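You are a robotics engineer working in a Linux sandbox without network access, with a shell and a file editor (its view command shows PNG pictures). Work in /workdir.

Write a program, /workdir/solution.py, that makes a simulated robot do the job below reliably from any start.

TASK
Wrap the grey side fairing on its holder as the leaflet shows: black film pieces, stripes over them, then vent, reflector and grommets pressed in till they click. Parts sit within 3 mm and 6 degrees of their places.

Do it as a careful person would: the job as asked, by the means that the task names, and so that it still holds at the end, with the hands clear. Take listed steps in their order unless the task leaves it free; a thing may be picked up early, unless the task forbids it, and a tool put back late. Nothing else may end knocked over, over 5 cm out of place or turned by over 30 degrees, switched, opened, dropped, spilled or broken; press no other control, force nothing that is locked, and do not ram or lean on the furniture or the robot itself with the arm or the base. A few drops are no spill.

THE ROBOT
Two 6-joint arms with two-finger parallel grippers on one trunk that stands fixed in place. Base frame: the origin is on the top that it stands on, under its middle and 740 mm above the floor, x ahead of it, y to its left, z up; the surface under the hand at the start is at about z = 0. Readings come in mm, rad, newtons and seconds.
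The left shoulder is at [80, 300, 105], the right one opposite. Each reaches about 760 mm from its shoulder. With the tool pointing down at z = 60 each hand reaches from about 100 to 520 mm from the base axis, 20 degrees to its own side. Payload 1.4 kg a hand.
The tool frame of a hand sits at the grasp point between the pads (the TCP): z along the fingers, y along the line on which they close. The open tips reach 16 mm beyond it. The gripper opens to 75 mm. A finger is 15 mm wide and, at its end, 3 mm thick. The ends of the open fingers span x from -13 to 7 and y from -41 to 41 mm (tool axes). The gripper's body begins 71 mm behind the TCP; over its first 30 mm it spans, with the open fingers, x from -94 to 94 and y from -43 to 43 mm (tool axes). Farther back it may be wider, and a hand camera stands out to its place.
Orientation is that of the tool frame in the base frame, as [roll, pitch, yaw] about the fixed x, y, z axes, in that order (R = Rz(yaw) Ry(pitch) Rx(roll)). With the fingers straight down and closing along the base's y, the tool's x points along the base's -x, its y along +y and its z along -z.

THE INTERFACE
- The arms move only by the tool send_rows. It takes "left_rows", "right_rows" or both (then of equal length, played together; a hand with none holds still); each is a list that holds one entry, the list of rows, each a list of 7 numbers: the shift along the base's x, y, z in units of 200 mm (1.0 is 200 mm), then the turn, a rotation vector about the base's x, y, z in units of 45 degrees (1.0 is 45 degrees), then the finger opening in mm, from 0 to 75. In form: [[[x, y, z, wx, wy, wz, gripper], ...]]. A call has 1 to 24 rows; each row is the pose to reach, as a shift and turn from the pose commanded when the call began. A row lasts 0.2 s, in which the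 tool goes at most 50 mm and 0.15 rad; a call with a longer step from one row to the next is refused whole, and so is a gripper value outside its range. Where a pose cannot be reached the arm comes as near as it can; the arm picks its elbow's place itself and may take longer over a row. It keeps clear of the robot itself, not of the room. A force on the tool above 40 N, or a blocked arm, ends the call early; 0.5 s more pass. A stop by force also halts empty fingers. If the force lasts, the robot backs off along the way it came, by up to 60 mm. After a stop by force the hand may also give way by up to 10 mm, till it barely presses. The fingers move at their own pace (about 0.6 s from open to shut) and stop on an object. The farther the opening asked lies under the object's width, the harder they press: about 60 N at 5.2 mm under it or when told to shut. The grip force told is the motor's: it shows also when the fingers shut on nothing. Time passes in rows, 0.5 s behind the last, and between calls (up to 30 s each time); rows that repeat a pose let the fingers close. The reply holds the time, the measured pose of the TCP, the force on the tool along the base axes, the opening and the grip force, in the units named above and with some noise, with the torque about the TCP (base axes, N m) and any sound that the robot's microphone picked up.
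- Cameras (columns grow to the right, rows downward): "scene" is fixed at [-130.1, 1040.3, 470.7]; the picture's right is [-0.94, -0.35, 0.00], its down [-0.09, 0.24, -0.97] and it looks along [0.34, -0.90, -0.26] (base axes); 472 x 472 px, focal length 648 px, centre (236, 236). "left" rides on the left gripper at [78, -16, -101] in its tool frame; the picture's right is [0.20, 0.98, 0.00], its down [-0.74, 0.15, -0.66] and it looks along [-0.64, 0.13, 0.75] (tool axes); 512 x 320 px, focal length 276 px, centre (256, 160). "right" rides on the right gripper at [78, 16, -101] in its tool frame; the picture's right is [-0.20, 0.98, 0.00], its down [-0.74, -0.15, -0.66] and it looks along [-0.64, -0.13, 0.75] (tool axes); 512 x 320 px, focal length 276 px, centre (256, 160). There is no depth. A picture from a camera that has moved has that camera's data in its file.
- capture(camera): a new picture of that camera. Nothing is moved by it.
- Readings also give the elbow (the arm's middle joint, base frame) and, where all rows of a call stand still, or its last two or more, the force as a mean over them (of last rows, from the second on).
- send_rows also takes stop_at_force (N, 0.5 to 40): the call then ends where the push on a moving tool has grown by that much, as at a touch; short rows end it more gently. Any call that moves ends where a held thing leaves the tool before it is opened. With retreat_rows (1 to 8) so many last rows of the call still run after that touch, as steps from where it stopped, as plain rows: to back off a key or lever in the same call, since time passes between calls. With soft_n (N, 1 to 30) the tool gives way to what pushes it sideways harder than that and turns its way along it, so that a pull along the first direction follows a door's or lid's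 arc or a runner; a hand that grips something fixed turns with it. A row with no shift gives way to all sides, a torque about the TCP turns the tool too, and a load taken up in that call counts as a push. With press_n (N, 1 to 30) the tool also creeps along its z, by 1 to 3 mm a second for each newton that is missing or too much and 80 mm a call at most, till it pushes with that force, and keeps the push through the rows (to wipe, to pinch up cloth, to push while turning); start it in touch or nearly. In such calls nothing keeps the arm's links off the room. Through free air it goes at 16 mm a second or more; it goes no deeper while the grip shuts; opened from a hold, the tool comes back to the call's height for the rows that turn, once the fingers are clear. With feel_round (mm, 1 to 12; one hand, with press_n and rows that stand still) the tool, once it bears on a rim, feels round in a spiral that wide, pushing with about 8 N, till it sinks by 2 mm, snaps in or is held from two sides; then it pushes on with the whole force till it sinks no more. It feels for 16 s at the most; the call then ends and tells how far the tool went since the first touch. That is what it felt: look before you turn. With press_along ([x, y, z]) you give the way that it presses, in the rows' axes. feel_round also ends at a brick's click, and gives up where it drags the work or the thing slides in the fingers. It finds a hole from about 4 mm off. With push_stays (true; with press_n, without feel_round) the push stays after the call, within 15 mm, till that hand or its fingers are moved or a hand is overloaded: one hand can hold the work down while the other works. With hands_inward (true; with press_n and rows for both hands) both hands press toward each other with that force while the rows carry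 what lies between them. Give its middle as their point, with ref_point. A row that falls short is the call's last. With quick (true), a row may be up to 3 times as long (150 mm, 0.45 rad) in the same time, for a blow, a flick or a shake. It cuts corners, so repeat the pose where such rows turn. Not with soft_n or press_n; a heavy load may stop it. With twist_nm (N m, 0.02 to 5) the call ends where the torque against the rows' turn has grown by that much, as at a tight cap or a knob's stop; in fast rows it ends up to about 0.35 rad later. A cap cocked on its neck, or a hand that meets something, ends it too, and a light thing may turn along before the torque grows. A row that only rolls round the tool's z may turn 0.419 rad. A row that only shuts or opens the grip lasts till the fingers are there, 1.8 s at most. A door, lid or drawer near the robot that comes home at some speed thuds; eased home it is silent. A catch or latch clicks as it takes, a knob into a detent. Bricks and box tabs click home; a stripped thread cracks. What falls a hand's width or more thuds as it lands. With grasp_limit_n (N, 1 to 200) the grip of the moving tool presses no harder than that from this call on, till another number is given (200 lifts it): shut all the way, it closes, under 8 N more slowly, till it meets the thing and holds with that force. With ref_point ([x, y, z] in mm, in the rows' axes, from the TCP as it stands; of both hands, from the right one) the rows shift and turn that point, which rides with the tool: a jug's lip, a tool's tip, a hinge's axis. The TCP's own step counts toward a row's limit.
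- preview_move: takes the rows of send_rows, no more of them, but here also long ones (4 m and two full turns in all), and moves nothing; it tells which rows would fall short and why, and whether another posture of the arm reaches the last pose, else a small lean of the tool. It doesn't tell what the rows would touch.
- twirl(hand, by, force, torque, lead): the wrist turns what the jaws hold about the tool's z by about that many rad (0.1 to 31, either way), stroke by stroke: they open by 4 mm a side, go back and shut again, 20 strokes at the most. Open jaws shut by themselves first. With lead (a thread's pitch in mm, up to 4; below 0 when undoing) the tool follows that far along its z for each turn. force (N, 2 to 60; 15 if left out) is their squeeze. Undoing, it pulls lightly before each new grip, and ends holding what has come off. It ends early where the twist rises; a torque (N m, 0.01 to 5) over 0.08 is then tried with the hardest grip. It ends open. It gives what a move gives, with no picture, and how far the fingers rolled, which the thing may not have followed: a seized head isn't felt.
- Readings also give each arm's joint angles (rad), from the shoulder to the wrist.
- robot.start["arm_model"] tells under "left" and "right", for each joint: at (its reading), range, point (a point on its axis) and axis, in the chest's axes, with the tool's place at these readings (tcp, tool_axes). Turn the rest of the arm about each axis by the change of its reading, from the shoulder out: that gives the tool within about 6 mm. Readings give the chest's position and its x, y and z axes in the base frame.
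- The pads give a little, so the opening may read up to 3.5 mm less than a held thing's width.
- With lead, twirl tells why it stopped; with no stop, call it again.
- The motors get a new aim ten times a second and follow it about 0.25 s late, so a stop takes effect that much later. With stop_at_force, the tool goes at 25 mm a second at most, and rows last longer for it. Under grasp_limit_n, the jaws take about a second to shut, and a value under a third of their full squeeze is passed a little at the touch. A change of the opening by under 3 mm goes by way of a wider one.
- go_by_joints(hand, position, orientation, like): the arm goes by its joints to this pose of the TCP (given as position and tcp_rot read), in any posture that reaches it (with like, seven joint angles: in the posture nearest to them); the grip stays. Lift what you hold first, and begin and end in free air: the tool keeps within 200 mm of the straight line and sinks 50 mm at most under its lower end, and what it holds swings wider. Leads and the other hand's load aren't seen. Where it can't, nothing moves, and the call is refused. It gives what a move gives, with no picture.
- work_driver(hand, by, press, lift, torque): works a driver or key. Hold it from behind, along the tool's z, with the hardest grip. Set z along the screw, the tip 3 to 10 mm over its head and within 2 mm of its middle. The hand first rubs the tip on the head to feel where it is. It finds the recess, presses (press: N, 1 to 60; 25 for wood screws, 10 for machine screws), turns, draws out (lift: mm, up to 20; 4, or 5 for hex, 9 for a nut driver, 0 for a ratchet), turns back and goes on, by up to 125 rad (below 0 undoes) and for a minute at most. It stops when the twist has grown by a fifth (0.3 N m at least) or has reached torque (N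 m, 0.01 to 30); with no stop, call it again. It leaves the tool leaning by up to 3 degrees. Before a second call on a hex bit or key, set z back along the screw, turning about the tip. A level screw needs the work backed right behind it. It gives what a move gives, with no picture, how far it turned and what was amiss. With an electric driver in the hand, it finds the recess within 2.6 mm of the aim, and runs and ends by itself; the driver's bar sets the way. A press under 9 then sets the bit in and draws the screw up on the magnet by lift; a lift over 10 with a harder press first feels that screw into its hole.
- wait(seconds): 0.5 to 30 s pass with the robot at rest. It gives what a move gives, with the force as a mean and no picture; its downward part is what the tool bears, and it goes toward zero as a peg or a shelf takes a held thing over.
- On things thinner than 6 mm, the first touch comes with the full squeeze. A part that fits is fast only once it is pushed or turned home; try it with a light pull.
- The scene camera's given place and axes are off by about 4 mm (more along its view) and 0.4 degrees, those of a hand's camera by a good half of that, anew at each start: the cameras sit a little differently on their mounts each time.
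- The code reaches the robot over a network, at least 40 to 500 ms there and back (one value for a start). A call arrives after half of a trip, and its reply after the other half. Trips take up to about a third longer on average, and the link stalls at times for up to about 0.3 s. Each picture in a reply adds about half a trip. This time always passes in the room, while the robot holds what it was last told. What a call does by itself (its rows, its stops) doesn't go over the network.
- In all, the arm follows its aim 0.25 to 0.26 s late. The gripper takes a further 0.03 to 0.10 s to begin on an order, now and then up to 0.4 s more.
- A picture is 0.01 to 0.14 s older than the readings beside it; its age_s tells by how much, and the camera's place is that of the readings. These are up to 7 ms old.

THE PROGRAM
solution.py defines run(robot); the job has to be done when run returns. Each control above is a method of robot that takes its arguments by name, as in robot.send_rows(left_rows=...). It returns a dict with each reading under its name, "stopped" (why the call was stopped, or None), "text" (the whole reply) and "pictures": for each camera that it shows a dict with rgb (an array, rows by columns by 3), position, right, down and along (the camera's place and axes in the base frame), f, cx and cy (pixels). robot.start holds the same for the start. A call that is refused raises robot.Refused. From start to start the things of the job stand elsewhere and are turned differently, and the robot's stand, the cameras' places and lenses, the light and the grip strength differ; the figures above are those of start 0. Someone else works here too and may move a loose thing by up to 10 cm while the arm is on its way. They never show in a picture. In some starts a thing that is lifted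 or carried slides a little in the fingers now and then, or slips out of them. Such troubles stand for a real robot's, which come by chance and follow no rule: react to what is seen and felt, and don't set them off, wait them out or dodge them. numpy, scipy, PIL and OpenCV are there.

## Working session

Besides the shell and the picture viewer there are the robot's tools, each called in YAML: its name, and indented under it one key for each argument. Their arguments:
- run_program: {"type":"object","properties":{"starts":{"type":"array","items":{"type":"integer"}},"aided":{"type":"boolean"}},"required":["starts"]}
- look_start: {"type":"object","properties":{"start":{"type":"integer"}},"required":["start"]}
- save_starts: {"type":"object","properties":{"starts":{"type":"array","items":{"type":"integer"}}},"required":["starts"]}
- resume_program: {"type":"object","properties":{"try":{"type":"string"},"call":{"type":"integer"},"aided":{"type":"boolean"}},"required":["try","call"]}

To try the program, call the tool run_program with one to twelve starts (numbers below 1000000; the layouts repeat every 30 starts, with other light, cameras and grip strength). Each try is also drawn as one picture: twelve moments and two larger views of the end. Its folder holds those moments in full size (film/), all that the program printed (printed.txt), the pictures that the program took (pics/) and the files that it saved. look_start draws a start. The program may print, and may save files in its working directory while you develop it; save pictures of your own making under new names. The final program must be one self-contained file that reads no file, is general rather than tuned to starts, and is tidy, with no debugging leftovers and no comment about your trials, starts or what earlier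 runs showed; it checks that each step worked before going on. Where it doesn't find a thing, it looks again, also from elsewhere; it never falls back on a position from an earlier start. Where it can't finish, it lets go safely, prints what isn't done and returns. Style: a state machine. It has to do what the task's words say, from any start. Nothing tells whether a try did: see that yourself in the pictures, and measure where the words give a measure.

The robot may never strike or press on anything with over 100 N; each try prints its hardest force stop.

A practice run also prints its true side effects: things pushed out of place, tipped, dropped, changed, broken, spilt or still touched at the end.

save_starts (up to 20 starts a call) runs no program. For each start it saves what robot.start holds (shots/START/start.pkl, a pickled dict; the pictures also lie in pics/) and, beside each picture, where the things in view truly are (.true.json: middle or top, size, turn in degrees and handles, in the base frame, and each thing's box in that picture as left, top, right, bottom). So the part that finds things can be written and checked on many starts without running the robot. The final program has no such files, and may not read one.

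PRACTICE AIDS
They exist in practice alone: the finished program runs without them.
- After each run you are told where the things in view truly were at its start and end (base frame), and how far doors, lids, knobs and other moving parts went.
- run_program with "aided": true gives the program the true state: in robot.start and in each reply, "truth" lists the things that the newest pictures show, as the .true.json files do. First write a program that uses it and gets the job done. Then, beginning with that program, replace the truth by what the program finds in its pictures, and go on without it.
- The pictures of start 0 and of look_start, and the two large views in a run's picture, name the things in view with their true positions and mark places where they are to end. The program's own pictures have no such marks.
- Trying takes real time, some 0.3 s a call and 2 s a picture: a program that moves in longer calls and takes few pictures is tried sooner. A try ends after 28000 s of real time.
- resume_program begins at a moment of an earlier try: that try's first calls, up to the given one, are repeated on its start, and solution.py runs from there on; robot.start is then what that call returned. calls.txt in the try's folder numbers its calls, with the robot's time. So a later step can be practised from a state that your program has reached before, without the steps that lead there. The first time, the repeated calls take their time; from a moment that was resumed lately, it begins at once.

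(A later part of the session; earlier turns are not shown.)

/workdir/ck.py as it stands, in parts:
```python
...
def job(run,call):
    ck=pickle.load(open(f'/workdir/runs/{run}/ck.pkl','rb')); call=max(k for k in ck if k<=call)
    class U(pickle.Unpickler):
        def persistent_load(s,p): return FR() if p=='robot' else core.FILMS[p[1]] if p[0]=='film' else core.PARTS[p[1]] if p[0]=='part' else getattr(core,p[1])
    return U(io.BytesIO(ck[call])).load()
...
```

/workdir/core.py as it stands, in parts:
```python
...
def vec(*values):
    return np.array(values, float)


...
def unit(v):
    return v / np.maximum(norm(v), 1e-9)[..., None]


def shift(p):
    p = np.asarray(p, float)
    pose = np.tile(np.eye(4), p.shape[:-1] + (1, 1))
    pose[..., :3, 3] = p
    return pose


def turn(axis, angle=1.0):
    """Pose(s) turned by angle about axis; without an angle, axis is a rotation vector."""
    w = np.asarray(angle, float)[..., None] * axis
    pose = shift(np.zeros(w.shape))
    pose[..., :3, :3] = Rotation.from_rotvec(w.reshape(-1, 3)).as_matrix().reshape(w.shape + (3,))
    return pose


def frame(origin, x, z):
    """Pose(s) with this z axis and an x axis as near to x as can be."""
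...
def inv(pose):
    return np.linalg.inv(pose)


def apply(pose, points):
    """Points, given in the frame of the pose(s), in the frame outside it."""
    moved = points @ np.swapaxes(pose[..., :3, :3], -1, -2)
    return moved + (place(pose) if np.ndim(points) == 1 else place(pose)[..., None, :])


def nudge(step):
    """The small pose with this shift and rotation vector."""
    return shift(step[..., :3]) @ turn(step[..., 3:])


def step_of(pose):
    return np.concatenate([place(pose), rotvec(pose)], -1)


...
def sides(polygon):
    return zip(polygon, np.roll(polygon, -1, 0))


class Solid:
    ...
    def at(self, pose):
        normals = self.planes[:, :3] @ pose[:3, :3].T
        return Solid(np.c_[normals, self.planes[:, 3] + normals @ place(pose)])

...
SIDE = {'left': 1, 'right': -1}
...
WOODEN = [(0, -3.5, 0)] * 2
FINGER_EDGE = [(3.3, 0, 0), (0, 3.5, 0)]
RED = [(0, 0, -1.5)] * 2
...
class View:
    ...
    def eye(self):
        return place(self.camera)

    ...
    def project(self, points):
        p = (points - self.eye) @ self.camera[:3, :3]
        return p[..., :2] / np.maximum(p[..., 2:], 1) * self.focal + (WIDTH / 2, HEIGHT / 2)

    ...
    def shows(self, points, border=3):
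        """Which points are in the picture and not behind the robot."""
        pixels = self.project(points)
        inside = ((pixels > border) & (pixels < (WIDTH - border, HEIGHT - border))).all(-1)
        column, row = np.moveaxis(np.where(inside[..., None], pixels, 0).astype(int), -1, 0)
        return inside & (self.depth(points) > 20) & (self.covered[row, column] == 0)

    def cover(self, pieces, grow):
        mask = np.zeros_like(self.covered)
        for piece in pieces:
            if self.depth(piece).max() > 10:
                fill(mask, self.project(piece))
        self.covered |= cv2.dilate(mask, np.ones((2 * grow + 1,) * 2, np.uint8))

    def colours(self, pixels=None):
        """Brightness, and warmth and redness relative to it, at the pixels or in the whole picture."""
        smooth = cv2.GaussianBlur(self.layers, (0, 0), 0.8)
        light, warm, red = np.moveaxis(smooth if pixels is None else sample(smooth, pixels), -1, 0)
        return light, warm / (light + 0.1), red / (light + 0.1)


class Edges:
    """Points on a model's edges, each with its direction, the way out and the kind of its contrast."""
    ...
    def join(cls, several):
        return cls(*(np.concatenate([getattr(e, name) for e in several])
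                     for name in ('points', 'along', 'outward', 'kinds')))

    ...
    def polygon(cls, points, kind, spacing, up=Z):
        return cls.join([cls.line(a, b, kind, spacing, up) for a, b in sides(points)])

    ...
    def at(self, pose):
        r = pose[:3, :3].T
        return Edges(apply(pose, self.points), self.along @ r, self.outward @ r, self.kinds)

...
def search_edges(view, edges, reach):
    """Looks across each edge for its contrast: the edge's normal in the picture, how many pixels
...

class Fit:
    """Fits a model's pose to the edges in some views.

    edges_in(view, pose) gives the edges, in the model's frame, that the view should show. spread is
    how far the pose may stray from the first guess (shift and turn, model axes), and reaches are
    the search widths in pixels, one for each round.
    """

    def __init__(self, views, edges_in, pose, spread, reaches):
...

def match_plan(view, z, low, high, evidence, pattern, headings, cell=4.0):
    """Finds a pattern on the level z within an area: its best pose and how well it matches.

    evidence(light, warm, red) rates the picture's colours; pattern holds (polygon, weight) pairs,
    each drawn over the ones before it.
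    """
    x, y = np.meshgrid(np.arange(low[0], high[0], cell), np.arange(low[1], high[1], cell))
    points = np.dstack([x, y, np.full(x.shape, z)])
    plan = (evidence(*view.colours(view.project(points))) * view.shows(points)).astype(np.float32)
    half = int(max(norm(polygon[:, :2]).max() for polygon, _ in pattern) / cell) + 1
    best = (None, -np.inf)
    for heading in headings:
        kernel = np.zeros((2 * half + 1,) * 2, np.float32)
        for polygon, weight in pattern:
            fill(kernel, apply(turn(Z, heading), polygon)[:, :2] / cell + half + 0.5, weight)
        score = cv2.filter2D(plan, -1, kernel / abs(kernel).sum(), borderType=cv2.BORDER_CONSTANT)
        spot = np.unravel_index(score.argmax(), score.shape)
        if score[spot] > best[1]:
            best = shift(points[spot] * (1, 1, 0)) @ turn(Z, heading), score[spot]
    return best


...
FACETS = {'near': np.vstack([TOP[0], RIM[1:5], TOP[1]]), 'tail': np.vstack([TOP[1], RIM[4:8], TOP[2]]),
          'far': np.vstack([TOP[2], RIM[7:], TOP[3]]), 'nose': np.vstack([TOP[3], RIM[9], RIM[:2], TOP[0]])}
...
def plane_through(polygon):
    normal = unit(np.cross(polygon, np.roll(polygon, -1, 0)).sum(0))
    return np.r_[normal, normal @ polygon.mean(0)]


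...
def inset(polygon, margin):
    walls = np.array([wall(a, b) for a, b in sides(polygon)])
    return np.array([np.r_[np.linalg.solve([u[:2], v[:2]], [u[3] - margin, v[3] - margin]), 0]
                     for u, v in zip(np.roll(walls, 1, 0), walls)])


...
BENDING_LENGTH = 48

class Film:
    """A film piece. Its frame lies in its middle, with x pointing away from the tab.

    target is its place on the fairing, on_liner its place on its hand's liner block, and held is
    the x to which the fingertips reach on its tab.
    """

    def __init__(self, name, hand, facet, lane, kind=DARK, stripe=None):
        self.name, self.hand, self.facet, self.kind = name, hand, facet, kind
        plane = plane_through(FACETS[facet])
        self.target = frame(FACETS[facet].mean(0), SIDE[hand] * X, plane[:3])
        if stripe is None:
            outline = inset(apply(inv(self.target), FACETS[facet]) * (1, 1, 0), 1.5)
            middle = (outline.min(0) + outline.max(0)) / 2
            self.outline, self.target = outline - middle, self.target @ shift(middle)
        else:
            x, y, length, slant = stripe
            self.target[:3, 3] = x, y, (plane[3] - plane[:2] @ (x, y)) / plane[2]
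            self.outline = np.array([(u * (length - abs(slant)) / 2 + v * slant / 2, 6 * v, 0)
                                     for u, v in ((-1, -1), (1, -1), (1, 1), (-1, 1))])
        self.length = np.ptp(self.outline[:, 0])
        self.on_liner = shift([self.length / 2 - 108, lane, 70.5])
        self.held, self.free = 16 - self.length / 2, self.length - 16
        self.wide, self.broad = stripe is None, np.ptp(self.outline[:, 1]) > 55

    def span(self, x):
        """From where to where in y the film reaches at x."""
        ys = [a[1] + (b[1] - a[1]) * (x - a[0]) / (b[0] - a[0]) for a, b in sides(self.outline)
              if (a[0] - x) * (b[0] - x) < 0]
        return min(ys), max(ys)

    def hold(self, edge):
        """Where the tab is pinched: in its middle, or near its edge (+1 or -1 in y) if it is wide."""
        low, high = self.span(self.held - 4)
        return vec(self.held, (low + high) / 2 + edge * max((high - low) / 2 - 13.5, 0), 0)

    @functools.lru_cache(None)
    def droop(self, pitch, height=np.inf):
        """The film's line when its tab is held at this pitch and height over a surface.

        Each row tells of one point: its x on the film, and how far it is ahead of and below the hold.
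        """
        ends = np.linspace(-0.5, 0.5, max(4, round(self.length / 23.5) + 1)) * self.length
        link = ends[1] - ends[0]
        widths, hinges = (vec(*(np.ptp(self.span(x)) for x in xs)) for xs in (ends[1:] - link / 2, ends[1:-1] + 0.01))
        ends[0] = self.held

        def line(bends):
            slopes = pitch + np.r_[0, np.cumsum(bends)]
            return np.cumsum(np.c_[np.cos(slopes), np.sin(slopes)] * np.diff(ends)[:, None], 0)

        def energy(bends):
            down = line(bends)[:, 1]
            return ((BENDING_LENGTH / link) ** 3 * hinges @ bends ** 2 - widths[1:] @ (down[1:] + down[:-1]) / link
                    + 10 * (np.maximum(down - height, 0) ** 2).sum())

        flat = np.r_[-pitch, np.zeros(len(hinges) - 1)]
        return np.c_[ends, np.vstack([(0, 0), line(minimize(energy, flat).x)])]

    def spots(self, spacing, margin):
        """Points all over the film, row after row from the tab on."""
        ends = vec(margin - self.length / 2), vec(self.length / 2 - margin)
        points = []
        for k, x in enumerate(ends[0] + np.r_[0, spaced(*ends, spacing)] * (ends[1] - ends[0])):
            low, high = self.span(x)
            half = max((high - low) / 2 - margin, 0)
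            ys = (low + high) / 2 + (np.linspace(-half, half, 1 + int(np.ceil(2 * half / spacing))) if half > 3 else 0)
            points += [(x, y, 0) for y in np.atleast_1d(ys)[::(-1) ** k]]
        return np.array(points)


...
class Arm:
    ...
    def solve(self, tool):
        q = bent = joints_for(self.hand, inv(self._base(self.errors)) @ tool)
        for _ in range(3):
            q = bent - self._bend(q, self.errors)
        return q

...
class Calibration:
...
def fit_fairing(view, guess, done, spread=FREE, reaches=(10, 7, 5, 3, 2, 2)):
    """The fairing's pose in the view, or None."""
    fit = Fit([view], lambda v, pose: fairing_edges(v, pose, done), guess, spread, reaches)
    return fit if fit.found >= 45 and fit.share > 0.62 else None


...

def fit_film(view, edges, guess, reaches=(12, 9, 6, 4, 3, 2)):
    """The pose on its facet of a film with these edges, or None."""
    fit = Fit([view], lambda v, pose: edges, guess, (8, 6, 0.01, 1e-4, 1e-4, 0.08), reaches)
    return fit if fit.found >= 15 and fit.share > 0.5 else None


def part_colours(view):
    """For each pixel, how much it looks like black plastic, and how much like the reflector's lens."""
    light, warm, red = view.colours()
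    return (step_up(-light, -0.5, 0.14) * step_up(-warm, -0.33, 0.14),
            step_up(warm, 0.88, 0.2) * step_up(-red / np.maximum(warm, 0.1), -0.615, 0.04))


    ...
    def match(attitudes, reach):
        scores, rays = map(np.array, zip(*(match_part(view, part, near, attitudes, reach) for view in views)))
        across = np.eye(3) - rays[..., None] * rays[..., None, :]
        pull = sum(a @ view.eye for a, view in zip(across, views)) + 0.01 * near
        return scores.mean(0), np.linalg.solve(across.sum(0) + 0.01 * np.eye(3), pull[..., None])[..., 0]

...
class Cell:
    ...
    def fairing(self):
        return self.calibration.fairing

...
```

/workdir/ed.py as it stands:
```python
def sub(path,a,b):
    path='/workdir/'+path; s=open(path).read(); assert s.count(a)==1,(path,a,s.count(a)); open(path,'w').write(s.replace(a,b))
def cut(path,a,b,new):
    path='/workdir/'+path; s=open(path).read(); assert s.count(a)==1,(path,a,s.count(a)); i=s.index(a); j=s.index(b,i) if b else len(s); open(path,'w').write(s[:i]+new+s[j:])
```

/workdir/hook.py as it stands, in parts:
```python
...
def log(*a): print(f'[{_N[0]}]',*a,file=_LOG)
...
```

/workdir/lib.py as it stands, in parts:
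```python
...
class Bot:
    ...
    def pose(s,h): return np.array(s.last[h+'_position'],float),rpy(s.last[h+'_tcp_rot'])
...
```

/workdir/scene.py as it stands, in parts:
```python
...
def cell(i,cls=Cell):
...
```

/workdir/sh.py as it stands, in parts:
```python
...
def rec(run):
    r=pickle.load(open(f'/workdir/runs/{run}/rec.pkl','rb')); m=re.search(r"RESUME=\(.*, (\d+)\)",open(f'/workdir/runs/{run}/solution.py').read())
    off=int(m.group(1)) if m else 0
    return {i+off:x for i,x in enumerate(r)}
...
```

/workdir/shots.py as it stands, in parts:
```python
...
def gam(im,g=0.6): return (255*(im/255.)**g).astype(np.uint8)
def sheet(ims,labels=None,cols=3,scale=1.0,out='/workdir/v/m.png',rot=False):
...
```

```bash
cd /workdir && cut -c1-140 runs/034_start70/log.txt | tail -32; grep -h "fit calibrate" runs/03[34]_*/log.txt | cut -c1-100; cat t_plan.py; cat sh.py
```

```text
[28]    fit fit_fairing 156/179 [ 6.92  4.02  1.35  0.14 -0.15  0.07]
[30]    fit fit_fairing 209/252 [ 0.15  1.46 -1.3  -0.15 -0.11 -0.18]
[32]    fit fit_fairing 206/253 [-3.08 -1.64  0.16 -0.36  0.14  0.16]
[34]    fit fit_fairing 173/197 [ 2.66 -0.1  -0.43 -0.3   0.23  0.2 ]
[36]    fit fit_fairing 192/243 [-3.17 -1.69 -1.51  0.03  0.13 -0.15]
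[38]    fit fit_fairing 215/256 [ 1.02 -0.34  0.13  0.03 -0.15 -0.35]
[40]    fit fit_fairing 209/251 [-0.93 -0.48  0.62 -0.19 -0.12  0.12]
[40]    fit calibrate 1457/1762 [ 3.46  3.11 -4.74  0.   -0.    0.  ]
[40] Traceback (most recent call last):
  File "solution.py", line 2059, in run
    try: main(_Robot(robot))
         ~~~~^^^^^^^^^^^^^^^
  File "solution.py", line 2162, in run
    drive(job)
    ~~~~~^^^^^
  File "solution.py", line 2085, in drive
    job.step()
    ~~~~~~~~^^
  File "solution.py", line 2018, in step
    self.state = self.state() or self.next_piece
                 ~~~~~~~~~~^^
  File "solution.py", line 2005, in survey
    self.cell.survey()
    ~~~~~~~~~~~~~~~~^^
  File "solution.py", line 1342, in survey
    self.park(arm)
    ~~~~~~~~~^^^^^
  File "solution.py", line 1269, in park
    raise Trouble(f'the {arm.hand} arm finds no place to wait')
<run_path>.Trouble: the right arm finds no place to wait

[40] cpu 4.471820786
[24]    fit calibrate 1172/1475 [ 1.77  3.11  1.19 -0.   -0.   -0.  ]
[44]    fit calibrate 1318/1647 [-1.27  2.62  0.5   0.   -0.    0.  ]
[24]    fit calibrate 1352/1599 [ 0.6  -0.1   0.49 -0.    0.   -0.  ]
[44]    fit calibrate 1238/1544 [-0.15 -2.53  0.6   0.    0.    0.  ]
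[22]    fit calibrate 1258/1573 [ 0.66  2.86  1.7  -0.    0.    0.  ]
[42]    fit calibrate 1285/1532 [-2.   -0.17  1.29 -0.   -0.   -0.  ]
[22]    fit calibrate 1407/1621 [-0.66  0.66 -3.06 -0.   -0.   -0.  ]
[42]    fit calibrate 1274/1549 [-2.16 -1.95 -2.18  0.01 -0.    0.  ]
[23]    fit calibrate 1251/1485 [-4.55  4.04  0.62 -0.   -0.   -0.  ]
[42]    fit calibrate 1279/1575 [ 0.64  0.46 -0.09  0.   -0.    0.  ]
[22]    fit calibrate 1353/1637 [-0.95 -0.04  0.7   0.   -0.   -0.  ]
[43]    fit calibrate 1240/1568 [0.77 1.5  0.09 0.   0.   0.  ]
[23]    fit calibrate 1313/1587 [ 1.61 -1.03  3.15 -0.   -0.   -0.  ]
[43]    fit calibrate 1384/1623 [-1.17 -0.48  0.52  0.   -0.   -0.  ]
[24]    fit calibrate 1197/1491 [ 3.9  -0.34  0.05 -0.    0.   -0.  ]
[44]    fit calibrate 1271/1624 [-1.    1.27  3.51  0.   -0.    0.  ]
[22]    fit calibrate 1211/1446 [ 0.27  0.83 -1.31  0.   -0.   -0.  ]
[41]    fit calibrate 1299/1583 [-3.99  0.78  3.57  0.   -0.    0.  ]
[22]    fit calibrate 1362/1636 [ 1.94  1.25 -0.94  0.   -0.   -0.  ]
[22]    fit calibrate 1235/1455 [-2.3   1.47 -0.52  0.   -0.    0.  ]
[43]    fit calibrate 1367/1606 [-0.59  0.88  1.08  0.   -0.    0.  ]
[22]    fit calibrate 1265/1525 [ 0.56  2.12 -1.74 -0.   -0.   -0.  ]
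[41]    fit calibrate 1322/1638 [ 0.89 -0.97 -2.65  0.   -0.   -0.  ]
[22]    fit calibrate 1302/1570 [ 0.85  0.45 -1.26  0.   -0.    0.  ]
[43]    fit calibrate 1337/1651 [ 3.15  0.6  -0.5   0.   -0.    0.  ]
[23]    fit calibrate 1318/1565 [-0.52 -0.92 -1.22  0.   -0.   -0.  ]
[44]    fit calibrate 1254/1576 [ 0.55 -1.7   1.58  0.    0.   -0.  ]
[25]    fit calibrate 1422/1652 [-4.01  0.42 -3.44  0.   -0.   -0.01]
[45]    fit calibrate 1273/1640 [ 0.78  1.72  0.88 -0.    0.   -0.  ]
[22]    fit calibrate 1121/1325 [-4.58  4.04  0.67 -0.   -0.   -0.  ]
[41]    fit calibrate 1272/1575 [ 0.64  0.46 -0.09  0.   -0.    0.  ]
[22]    fit calibrate 1338/1588 [-2.29 -0.66  2.   -0.    0.    0.  ]
[43]    fit calibrate 1310/1553 [ 3.89 -1.66  0.76 -0.01 -0.    0.  ]
[23]    fit calibrate 1425/1721 [ 1.66 -0.85 -3.92 -0.   -0.   -0.  ]
[44]    fit calibrate 1356/1615 [ 2.38 -1.71 -2.91  0.    0.    0.  ]
[22]    fit calibrate 1304/1587 [ 1.61 -1.03  3.14 -0.   -0.   -0.  ]
[42]    fit calibrate 1389/1623 [-1.17 -0.48  0.51  0.   -0.   -0.  ]
[22]    fit calibrate 1294/1592 [ 0.28  0.55  0.91 -0.   -0.    0.  ]
[45]    fit calibrate 1396/1631 [-1.07  0.93 -0.68 -0.   -0.    0.  ]
[22]    fit calibrate 1353/1621 [ 0.27  0.83 -1.32  0.   -0.   -0.  ]
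[41]    fit calibrate 1294/1583 [-4.    0.78  3.58  0.    0.    0.  ]
[21]    fit calibrate 1344/1607 [ 1.15 -0.44  0.92 -0.    0.    0.  ]
[40]    fit calibrate 1457/1762 [ 3.46  3.11 -4.74  0.   -0.    0.  ]
[22]    fit calibrate 1388/1660 [-0.77 -1.1  -2.58 -0.    0.    0.01]
[42]    fit calibrate 1371/1664 [ 2.15 -1.31 -3.48  0.   -0.    0.  ]
[22]    fit calibrate 1278/1547 [ 0.18  0.39 -1.49 -0.   -0.   -0.01]
[42]    fit calibrate 1234/1444 [-3.39 -2.87  2.52  0.   -0.    0.  ]
from scene import *
import sys,time
for i in map(int,sys.argv[1:] or range(30)):
    c=cell(i); out=[]
    for f in FILMS:
        if f.hand not in c.blocks: out.append('?'); continue
        w=FilmWork(c,f)
        try: w.plan(); out.append("%+d%+d p%d/%d s%d r"%(w.edge,w.side,*np.degrees(w.pitches[[0,6]]).round(),round(np.degrees(w.skew)))+"".join(str(int(r!=0)) for r in w.rolls))
        except Trouble: out.append('FAIL')
    print(i,' | '.join(out),flush=True)
"""sh.py RUN call call ... : sheet of the captures at those log call numbers (rotated 180)"""
import pickle,sys,numpy as np,argparse,re
from shots import sheet,gam
def rec(run):
    r=pickle.load(open(f'/workdir/runs/{run}/rec.pkl','rb')); m=re.search(r"RESUME=\(.*, (\d+)\)",open(f'/workdir/runs/{run}/solution.py').read())
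    off=int(m.group(1)) if m else 0
    return {i+off:x for i,x in enumerate(r)}
if __name__=='__main__':
    a=argparse.ArgumentParser(); a.add_argument('run'); a.add_argument('sel',nargs='*'); a.add_argument('-c',type=int,default=3); a.add_argument('-s',type=float,default=1); a.add_argument('-g',type=float,default=0.7); a=a.parse_args()
    R=rec(a.run); idx=[]
    for x in a.sel: idx+=[i for i in range(*map(int,x.split(':'))) if i in R] if ':' in x else [int(x)]
    idx=[i for i in idx if R[i][0]=='capture']
    sheet([gam(next(iter(R[i][2]['pictures'].values()))['rgb'],a.g) for i in idx],[f"{i} {R[i][1]['camera']}" for i in idx],a.c,a.s,rot=True)
```

```bash
cd /workdir && cp -r src src_034 && cat ed.py && python3 - <<'E'
from ed import *
# --- c_see: shared robust step
cut('src/c_see.py','class Fit:','def match_plan','''def best_step(slopes, misses, found, reach, prior, strayed):
    """A robust least-squares step toward found edges, its information, and how many of them then agree."""
    step = np.zeros(len(prior))
    for scale in (reach / 2, reach / 3, reach / 5, reach / 5):
        weights = found / (1 + ((misses - slopes @ step) / scale) ** 2) / max(0.6, reach / 3) ** 2
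        info = (slopes.T * weights) @ slopes
        step = np.linalg.solve(info + prior, slopes.T @ (weights * misses) - prior @ strayed)
    return step, info, int((found & (abs(misses - slopes @ step) < 1)).sum())


class Fit:
    """Fits a model's pose to the edges in some views.

    edges_in(view, pose) gives the edges, in the model's frame, that the view should show. spread is
    how far the pose may stray from the first guess (shift and turn, model axes), and reaches are
    the search widths in pixels, one for each round.
    """

    def __init__(self, views, edges_in, pose, spread, reaches):
        self.pose, prior = pose, np.diag(1 / np.square(spread))
        for reach in reaches:
            rows = [self._measure(view, edges_in(view, self.pose), reach) for view in views]
            slopes, misses, found = (np.concatenate(column) for column in zip(*rows))
            step, self.info, self.found = best_step(slopes, misses, found, reach, prior, step_of(inv(pose) @ self.pose))
            self.pose = self.pose @ nudge(step)
        self.seen = len(found)
        self.share = self.found / max(self.seen, 1)

    def _measure(self, view, edges, reach):
        edges = edges[view.shows(apply(self.pose, edges.points))]
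        if not len(edges):
            return np.zeros((0, 6)), np.zeros(0), np.zeros(0, bool)
        placed = edges.at(self.pose)
        normal, misses, found = search_edges(view, placed, reach)
        pixels = view.project(placed.points)
        slope = np.stack([((view.project(placed.points + 0.1 * axis) - pixels) * normal).sum(1) / 0.1
                          for axis in self.pose[:3, :3].T], 1)
        return np.c_[slope, np.cross(edges.points, slope)], misses, found


''')
sub('src/c_see.py','''    def colours(self, pixels=None):''','''    def without(self, pieces, grow):
        """A copy of the view with these pieces covered."""
        view = copy.copy(self)
        view.covered = self.covered.copy()
        view.cover(pieces, grow)
        return view

    def colours(self, pixels=None):''')
sub('src/c_see.py','FINGER_EDGE = [','DARK_GREY = [')
sub('src/f_find.py','FINGER_EDGE','DARK_GREY')
cut('src/d_things.py','class Film:','    def spots(self','''class Film:
    """A film piece. Its frame lies in its middle, with x pointing away from the tab.

    target is its place on the fairing and on_liner its place on its hand's liner block. It bends
    like a chain of plates. The fingertips reach to x = held on the first plate, hinge before its end.
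    A shape of the film is its shift (x, y) and heading from the target, its sideways lean, and
    the slopes of its plates.
    """

    def __init__(self, name, hand, facet, lane, kind=DARK_GREY, stripe=None):
        self.name, self.hand, self.facet, self.kind = name, hand, facet, kind
        plane = plane_through(FACETS[facet])
        self.target = frame(FACETS[facet].mean(0), SIDE[hand] * X, plane[:3])
        if stripe is None:
            outline = inset(apply(inv(self.target), FACETS[facet]) * (1, 1, 0), 1.5)
            middle = (outline.min(0) + outline.max(0)) / 2
            self.outline, self.target = outline - middle, self.target @ shift(middle)
        else:
            x, y, length, slant = stripe
            self.target[:3, 3] = x, y, (plane[3] - plane[:2] @ (x, y)) / plane[2]
            self.outline = np.array([(u * (length - abs(slant)) / 2 + v * slant / 2, 6 * v, 0)
                                     for u, v in ((-1, -1), (1, -1), (1, 1), (-1, 1))])
        self.length = np.ptp(self.outline[:, 0])
        self.on_liner = shift([self.length / 2 - 108, lane, 70.5])
        self.wide, self.broad = stripe is None, np.ptp(self.outline[:, 1]) > 55
        self.joints = np.linspace(-0.5, 0.5, max(4, round(self.length / 23.5)) + 1) * self.length
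        self.held = min(self.joints[1] - 5.5, self.joints[0] + 14)
        self.hinge, self.free = self.joints[1] - self.held, self.length / 2 - self.held
        self.tip = vec(self.length / 2, np.mean(self.span(self.length / 2 - 1)), 0)

    def span(self, x):
        """From where to where in y the film reaches at x."""
        ys = [a[1] + (b[1] - a[1]) * (x - a[0]) / (b[0] - a[0]) for a, b in sides(self.outline)
              if (a[0] - x) * (b[0] - x) < 0]
        return min(ys), max(ys)

    def hold(self, edge):
        """Where the tab is pinched: in its middle, or near its edge (+1 or -1 in y) if it is wide."""
        low, high = self.span(self.held - 4)
        return vec(self.held, (low + high) / 2 + edge * max((high - low) / 2 - 12, 0), 0)

    def line(self, slopes):
        """How far the end of each plate is ahead of and below the hold."""
        lengths = np.diff(np.r_[self.held, self.joints[1:]])
        return np.cumsum(np.c_[np.cos(slopes), np.sin(slopes)] * lengths[:, None], 0)

    @functools.lru_cache(None)
    def droop(self, pitch, height=np.inf):
        """The plates' slopes when the tab is held at this pitch and height over a surface."""
        link = self.joints[1] - self.joints[0]
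        widths, hinges = (vec(*(np.ptp(self.span(x)) for x in self.joints[1:-1] + off)) for off in (link / 2, 0.01))

        def slopes(bends):
            return pitch + np.r_[0, np.cumsum(bends)]

        def energy(bends):
            down = self.line(slopes(bends))[:, 1]
            return ((BENDING_LENGTH / link) ** 3 * hinges @ bends ** 2 - widths @ (down[1:] + down[:-1]) / link
                    + 10 * (np.maximum(down - height, 0) ** 2).sum())

        return slopes(minimize(energy, np.r_[-pitch, np.zeros(len(hinges) - 1)]).x)

    def bent(self, shape, points):
        """Where points of the film are, in the target's frame, when it has that shape."""
        x, y, heading, lean, *slopes = shape
        back, up = (np.interp(points[..., 0], self.joints,
                              np.r_[np.cumsum((np.diff(self.joints) * part(slopes))[::-1])[::-1], 0])
                    for part in (np.cos, np.sin))
        points = np.stack([np.maximum(points[..., 0], self.length / 2) - back, points[..., 1] + lean * up, up], -1)
        return apply(shift([x, y, 0]) @ turn(Z, heading), points)

    def plates(self):
        """Points on the outline of each plate."""
        return np.array([[(x, y, 0) for x in np.linspace(a + 0.1, b - 0.1, 4) for y in self.span(x)]
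                         for a, b in zip(self.joints, self.joints[1:])])

''')
cut('src/f_find.py','def fit_film(','def part_colours','''def fit_film(view, film, target, expected):
    """The shape, near the expected one, of a film whose far end rests on the fairing; or None."""
    slopes = expected[4:]
    flat = Edges.polygon(film.outline, film.kind, 2)
    flat = flat[flat.points[:, 0] > (film.held if slopes.any() else -np.inf)]
    height = np.r_[0, 0, 0, 0, np.diff(film.joints) * np.cos(slopes)]
    prior = (np.diag(np.r_[10, 15, 0.2, 0.04, 0.03, np.where(slopes[1:] > 0.02, 0.07, 0.02)] ** -2.0)
             + np.outer(height, height) / 2.5 ** 2)

    def placed(shape, points):
        return apply(target, film.bent(shape, points))

    def fitted(shape):
        for reach in (10, 7, 5, 3, 2, 2):
            edges = flat[view.shows(placed(shape, flat.points))]
            if len(edges) < 20:
                return 0, 0, shape
            points, along, outward = (placed(shape, edges.points + 0.3 * way) for way in (0, edges.along, edges.outward))
            seen = Edges(points, unit(along - points), unit(outward - points), edges.kinds)
            normal, misses, found = search_edges(view, seen, reach)
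            moved = view.project(np.array([placed(shape + step, edges.points) for step in 1e-3 * np.eye(len(shape))]))
            rates = 1e3 * ((moved - view.project(points)) * normal).sum(-1).T
            step, _, count = best_step(rates, misses, found, reach, prior * 2.5, shape - expected)
            shape = shape + step
        return count, count / len(edges), shape

    swings = np.arange(-21, 22, 7) / film.free
    count, share, shape = max((fitted(expected + np.r_[x, -film.held * swing, swing, 0, 0 * slopes])
                               for x in (0, -7, 7) for swing in swings), key=lambda fit: fit[0])
    return shape if count >= 20 and share > 0.55 else None


''')
E
python3 build.py && cat > t_chain2.py <<'E'
import sys,re,time
from core import *
import core
from ck import job,view,rec
np.set_printoptions(precision=1,suppress=True,linewidth=200)
cnt=[]
b0=core.best_step
for run in sys.argv[1:]:
    R=rec(run); name0=None
    for l in open(f'runs/{run}/log.txt'):
        m=re.match(r'\[(\d+)\] SHOT (\w+) ([ALR]) (\S+) (\S+) (\S+) holder \[(.*?)\]',l)
        if not m: continue
        call,name,tag,share,pitch,h,hp=m.groups(); call=int(call); hp=np.array(hp.split(),float)
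        if name!=name0: J=job(run,call); name0=name; w=J.work; film=w.film; hold=film.hold(w.edge); print('==',run,name,'hold',hold[:2])
        if share in ('0.6','0.4','0.2','0.1'): continue
        v=view(J,R,call); out=[]
        for n in ((3,4,5) if film.length<110 else (7,)):
            f=copy.copy(film); f.joints=np.linspace(-.5,.5,n+1)*f.length; f.held=min(16-f.length/2,f.joints[1]-0.5); f.free=f.length/2-f.held
            ex=np.r_[0,0,0,0,f.droop(float(pitch),float(h)).clip(0)*(tag!='R')]
            ff=fit_fairing(v.without(apply(J.cell.fairing@f.target,f.bent(ex,f.plates())),6),J.cell.fairing,J.cell.done,reaches=(7,5,3,2,2))
            F=J.cell.fairing if ff is None else ff.pose
            cnt.clear()
            def bs(*a):
                r=b0(*a); cnt.append((r[2],len(a[1]),a[3],np.sqrt(np.mean(np.minimum((a[1]-a[0]@r[0])**2,1)[a[2]])))); return r
            core.best_step=bs; t=time.time()
            st=core.fit_film(v,f,F@f.target,ex); core.best_step=b0
            best=max(c for c in cnt if c[2]==2)
            out.append(f"n{n} {'F%d'%ff.found if ff else '-'} {best[0]}/{best[1]} rms{best[3]:.2f} "+('' if st is None else f"{(f.bent(st,f.tip)-f.tip)[:2]} {np.degrees(st[4:]).round().astype(int)}"))
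        print(tag,share[:3],' | '.join(out),'%.1fs'%(time.time()-t))
E
python3 t_chain2.py 034_start82 034_start42 034_start21 2>&1 | cut -c1-200
```

```text
def sub(path,a,b):
    path='/workdir/'+path; s=open(path).read(); assert s.count(a)==1,(path,a,s.count(a)); open(path,'w').write(s.replace(a,b))
def cut(path,a,b,new):
    path='/workdir/'+path; s=open(path).read(); assert s.count(a)==1,(path,a,s.count(a)); i=s.index(a); j=s.index(b,i) if b else len(s); open(path,'w').write(s[:i]+new+s[j:])
numpy/_core/fromnumeric.py:3860: RuntimeWarning: Mean of empty slice.
  return _methods._mean(a, axis=axis, dtype=dtype,
numpy/_core/_methods.py:144: RuntimeWarning: invalid value encountered in scalar divide
  ret = ret.dtype.type(ret / rcount)
numpy/_core/fromnumeric.py:3860: RuntimeWarning: Mean of empty slice.
  return _methods._mean(a, axis=axis, dtype=dtype,
numpy/_core/_methods.py:144: RuntimeWarning: invalid value encountered in scalar divide
  ret = ret.dtype.type(ret / rcount)
numpy/_core/fromnumeric.py:3860: RuntimeWarning: Mean of empty slice.
  return _methods._mean(a, axis=axis, dtype=dtype,
numpy/_core/_methods.py:144: RuntimeWarning: invalid value encountered in scalar divide
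  ret = ret.dtype.type(ret / rcount)
numpy/_core/fromnumeric.py:3860: RuntimeWarning: Mean of empty slice.
  return _methods._mean(a, axis=axis, dtype=dtype,
numpy/_core/_methods.py:144: RuntimeWarning: invalid value encountered in scalar divide
  ret = ret.dtype.type(ret / rcount)
numpy/_core/fromnumeric.py:3860: RuntimeWarning: Mean of empty slice.
  return _methods._mean(a, axis=axis, dtype=dtype,
numpy/_core/_methods.py:144: RuntimeWarning: invalid value encountered in scalar divide
  ret = ret.dtype.type(ret / rcount)
numpy/_core/fromnumeric.py:3860: RuntimeWarning: Mean of empty slice.
  return _methods._mean(a, axis=axis, dtype=dtype,
numpy/_core/_methods.py:144: RuntimeWarning: invalid value encountered in scalar divide
  ret = ret.dtype.type(ret / rcount)
numpy/_core/fromnumeric.py:3860: RuntimeWarning: Mean of empty slice.
  return _methods._mean(a, axis=axis, dtype=dtype,
numpy/_core/_methods.py:144: RuntimeWarning: invalid value encountered in scalar divide
  ret = ret.dtype.type(ret / rcount)
numpy/_core/fromnumeric.py:3860: RuntimeWarning: Mean of empty slice.
  return _methods._mean(a, axis=axis, dtype=dtype,
numpy/_core/_methods.py:144: RuntimeWarning: invalid value encountered in scalar divide
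  ret = ret.dtype.type(ret / rcount)
numpy/_core/fromnumeric.py:3860: RuntimeWarning: Mean of empty slice.
  return _methods._mean(a, axis=axis, dtype=dtype,
numpy/_core/_methods.py:144: RuntimeWarning: invalid value encountered in scalar divide
  ret = ret.dtype.type(ret / rcount)
== 034_start82 pointed hold [-24.4   6.7]
A 0.7 n3 F113 86/86 rms0.33 [0.7 0.2] [38 37 30] | n4 F113 86/86 rms0.36 [0.7 0.2] [38 40 34 30] | n5 F113 87/87 rms0.31 [0.7 0.2] [38 40 37 32 29] 0.4s
A 0.5 n3 F113 86/86 rms0.16 [0.  0.7] [40 30 21] | n4 F113 86/86 rms0.20 [0.  0.7] [40 35 26 21] | n5 F113 87/87 rms0.21 [0.  0.7] [40 36 30 24 21] 0.4s
A 0.3 n3 F114 86/86 rms0.15 [1.1 0.6] [40 24 12] | n4 F114 86/86 rms0.20 [1.1 0.6] [40 29 18 12] | n5 F114 87/87 rms0.21 [1.1 0.6] [40 32 23 16 12] 0.2s
A 0 n3 F114 87/87 rms0.24 [ 1.1 -0.1] [40 12  0] | n4 F115 86/86 rms0.32 [ 1.1 -0.1] [40 20  7  0] | n5 F114 87/87 rms0.30 [ 1.1 -0.1] [40 25 12  4  0] 0.2s
L Non n3 F112 86/86 rms0.21 [ 0.7 -1.6] [45  7  0] | n4 F112 86/86 rms0.28 [ 0.6 -1.7] [45 19  4 -2] | n5 F112 87/87 rms0.26 [ 0.6 -1.7] [45 24 10  1 -2] 0.4s
R Non n3 F112 35/108 rms0.56  | n4 F112 35/108 rms0.56  | n5 F113 35/108 rms0.57  0.3s
== 034_start82 short hold [-20.8  16.5]
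A 0.7 n3 F111 23/67 rms0.49  | n4 F111 25/69 rms0.51  | n5 F111 26/73 rms0.50  0.2s
A 0.5 n3 F114 24/67 rms0.49  | n4 F114 24/69 rms0.51  | n5 F114 25/73 rms0.54  0.2s
A 0.3 n3 F117 26/67 rms0.45  | n4 F117 25/69 rms0.48  | n5 F116 28/73 rms0.52  0.2s
A 0 n3 F117 29/67 rms0.42  | n4 F117 29/69 rms0.49  | n5 F117 31/73 rms0.46  0.2s
L Non n3 F117 29/67 rms0.43  | n4 F117 30/69 rms0.49  | n5 F117 31/73 rms0.43  0.2s
R Non n3 F112 35/111 rms0.56  | n4 F112 35/111 rms0.56  | n5 F112 35/111 rms0.57  0.3s
== 034_start42 tapered hold [-64.2  -4.6]
A 0.7 n7 F165 138/144 rms0.29 [3.4 3.6] [36 52 55 53 46 39 29] 0.3s
A 0.5 n7 F161 133/138 rms0.32 [2.1 2.6] [35 51 51 44 33 23 12] 0.3s
A 0.3 n7 F147 124/138 rms0.33 [0.1 0.8] [35 47 44 32 20  9  0] 0.3s
A 0 n7 F132 126/144 rms0.33 [0.3 1.2] [35 34 23  9 -1  0  0] 0.3s
L Non n7 F132 140/143 rms0.32 [ 3.8 -0. ] [40 14  3  0  0  0  0] 0.4s
R Non n7 F138 164/164 rms0.28 [4.  0.1] [ 0  0  0  0  0 -1  0] 0.4s
== 034_start42 red hold [-26.   6.]
A 0.7 n3 F120 64/64 rms0.30 [7.1 0.1] [35 37 35] | n4 F120 64/64 rms0.31 [7.2 0.1] [35 37 36 35] | n5 F119 66/66 rms0.36 [7.1 0.4] [35 37 37 35 34] 0.2s
A 0.5 n3 F124 64/64 rms0.44 [6.5 0.1] [35 31 26] | n4 F124 64/64 rms0.43 [6.5 0.2] [35 32 28 26] | n5 F123 66/66 rms0.45 [6.5 0.2] [35 34 31 27 24] 0.2s
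A 0.3 n3 F117 64/64 rms0.52 [4.6 1.8] [37 25 16] | n4 F119 64/64 rms0.51 [4.6 1.7] [37 29 21 16] | n5 F119 66/66 rms0.52 [4.6 1.8] [37 32 25 19 15] 0.2s
A 0 n3 F115 45/64 rms0.62 [4.  2.4] [40 16  0] | n4 F115 52/64 rms0.61 [4.1 2.4] [40 24 10  1] | n5 F113 52/65 rms0.60 [4.1 2.4] [40 28 16  7  1] 0.2s
L Non n3 F113 53/64 rms0.60 [5.  1.1] [40  8  0] | n4 F111 51/64 rms0.63 [5.  1.1] [40 19  5  0] | n5 F113 51/65 rms0.62 [5.  1.1] [40 25 11  3  0] 0.3s
R Non n3 F122 82/82 rms0.51 [4.6 1.4] [1 1 1] | n4 F123 82/82 rms0.52 [4.5 1.4] [1 0 0 0] | n5 F123 82/82 rms0.52 [4.5 1.4] [0 0 0 0 0] 0.3s
== 034_start21 long hold [-68.9   2. ]
A 0.7 n7 F94 128/134 rms0.24 [-6.2  5.7] [35 57 62 60 51 41 31] 0.5s
A 0.5 n7 F116 132/137 rms0.25 [-5.7  3.7] [35 54 56 50 37 23 11] 0.4s
A 0.3 n7 F109 136/140 rms0.25 [-5.9  4.9] [35 49 48 38 23  9  0] 0.3s
A 0 n7 F120 139/144 rms0.24 [-5.7  4.9] [35 35 26 13  1  0  0] 0.3s
L Non n7 F123 49/154 rms0.43  0.3s
R Non n7 F125 36/170 rms0.55  0.3s
== 034_start21 teal hold [-37.  -6.]
A 0.7 n3 F119 82/82 rms0.12 [-2.8  8.2] [35 43 42] | n4 F120 82/82 rms0.14 [-2.8  8.2] [35 42 43 40] | n5 F120 82/82 rms0.16 [-2.8  8.2] [35 42 43 42 39] 0.2s
A 0.5 n3 F113 82/82 rms0.09 [-1.2  7. ] [35 35 27] | n4 F113 82/82 rms0.09 [-1.1  7. ] [35 37 32 25] | n5 F113 82/82 rms0.09 [-1.1  7. ] [35 38 35 30 25] 0.2s
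A 0.3 n3 F113 82/82 rms0.12 [-2.4  7.3] [37 29 13] | n4 F113 82/82 rms0.11 [-2.4  7.3] [37 34 22 12] | n5 F113 82/82 rms0.11 [-2.4  7.3] [37 36 28 19 12] 0.2s
A 0 n3 F110 81/81 rms0.16 [-3.7  6.5] [40 12  0] | n4 F110 81/81 rms0.16 [-3.7  6.5] [40 23  6  0] | n5 F110 81/81 rms0.16 [-3.7  6.4] [40 29 14  3  0] 0.3s
L Non n3 F114 81/83 rms0.46 [-0.8  5.7] [40  0  0] | n4 F114 80/82 rms0.43 [-0.7  5.7] [40 10  0  0] | n5 F114 82/82 rms0.44 [-0.8  5.7] [40 18  4  0  0] 0.3s
R Non n3 F119 104/104 rms0.12 [ -0.7 -13.7] [0 0 0] | n4 F119 104/104 rms0.12 [ -0.7 -13.7] [0 0 0 0] | n5 F119 104/104 rms0.12 [ -0.7 -13.7] [0 0 0 0 0] 0.4s
```

```bash
cd /workdir && grep -E "SHOT short (A 0.7|A 0 |L)|STATE.*short" runs/034_start{82,61,67}/log.txt | cut -c1-100; cat zs.py
```

```text
runs/034_start82/log.txt:[146] STATE begin short film t 246.5
runs/034_start82/log.txt:[146] STATE approach short film t 246.5
runs/034_start82/log.txt:[149] STATE peel short film t 255.4
runs/034_start82/log.txt:[158] STATE carry short film t 272.5
runs/034_start82/log.txt:[159] STATE land short film t 277.8
runs/034_start82/log.txt:[164] SHOT short A 0.7 0.611 23.4 holder [ 7.57 -0.74 23.11] lag [-0.83 -0.
runs/034_start82/log.txt:[178] SHOT short A 0 0.698 10.4 holder [2.41 0.61 8.95] lag [0.18 0.15 1.04
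runs/034_start82/log.txt:[216] SHOT short L None 0.698 10.4 holder [ 2.76 -0.65 10.2 ] lag [-0.81  0
runs/034_start82/log.txt:[228] STATE smooth short film t 357.8
runs/034_start61/log.txt:[138] STATE begin short film t 234.6
runs/034_start61/log.txt:[138] STATE approach short film t 234.6
runs/034_start61/log.txt:[140] STATE peel short film t 240.8
runs/034_start61/log.txt:[153] STATE carry short film t 263.5
runs/034_start61/log.txt:[154] STATE land short film t 268.4
runs/034_start61/log.txt:[159] SHOT short A 0.7 0.803 27.8 holder [10.46 -0.49 27.91] lag [-0.01 -0.
runs/034_start61/log.txt:[173] SHOT short A 0 0.873 11.7 holder [ 4.38 -0.65 11.33] lag [-0.73  1.04
runs/034_start61/log.txt:[211] SHOT short L None 0.873 11.7 holder [ 3.32 -0.04 11.21] lag [-0.02  0
runs/034_start61/log.txt:[223] STATE smooth short film t 348.1
runs/034_start67/log.txt:[132] STATE begin short film t 198.7
runs/034_start67/log.txt:[132] STATE approach short film t 198.7
runs/034_start67/log.txt:[134] STATE peel short film t 205.1
runs/034_start67/log.txt:[144] STATE carry short film t 222.7
runs/034_start67/log.txt:[145] STATE land short film t 228.3
runs/034_start67/log.txt:[150] SHOT short A 0.7 0.663 24.6 holder [ 7.41  0.69 24.75] lag [ 0.17 -0.
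runs/034_start67/log.txt:[164] SHOT short A 0 0.785 11.1 holder [ 3.1   0.19 11.94] lag [-0.3  -0.19
runs/034_start67/log.txt:[202] SHOT short L None 0.785 11.1 holder [ 2.54 -0.64 11.88] lag [ 0.07  0
runs/034_start67/log.txt:[214] STATE smooth short film t 299.6
import sys
from sh import *
from shots import zoom
R=rec(sys.argv[1]); x,y,w,h,sc,cols=map(int,sys.argv[2:8]); im=lambda i: np.ascontiguousarray(next(iter(R[i][2]['pictures'].values()))['rgb'][::-1,::-1])
I=[int(a) for a in sys.argv[8:]] or [i for i in R if R[i][0]=='capture']
sheet([zoom(im(i),x,y,w,h,sc,0.6,0) for i in I],I,cols=cols)
```

```bash
cd /workdir && cat > mx.py <<'E'
"""mx.py [-c cols] [-s scale] [-z x,y,w,h] run:call ... -> v/m.png"""
import sys,argparse,numpy as np
from sh import rec
from shots import sheet,gam
a=argparse.ArgumentParser(); a.add_argument('sel',nargs='*'); a.add_argument('-c',type=int,default=3); a.add_argument('-s',type=float,default=1); a.add_argument('-g',type=float,default=0.6); a.add_argument('-z',default=None); a=a.parse_args()
ims,names=[],[]; C={}
for s in a.sel:
    run,calls=s.split(':'); R=C.setdefault(run,None) or rec(run); C[run]=R
    for c in calls.split(','):
        for i in (range(int(c.split('-')[0]),int(c.split('-')[1])+1) if '-' in c else [int(c)]):
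            if i in R and R[i][0]=='capture':
                im=gam(next(iter(R[i][2]['pictures'].values()))['rgb'],a.g)[::-1,::-1]
                if a.z: x,y,w,h=map(int,a.z.split(',')); im=im[y:y+h,x:x+w]
                ims.append(np.ascontiguousarray(im)); names.append(f'{run.split("start")[-1]}:{i}')
sheet(ims,names,a.c,a.s)
E
python3 mx.py -c 3 034_start82:149,158,164 034_start61:140,153,159 034_start67:134,144,150
```

```text
(no output)
```

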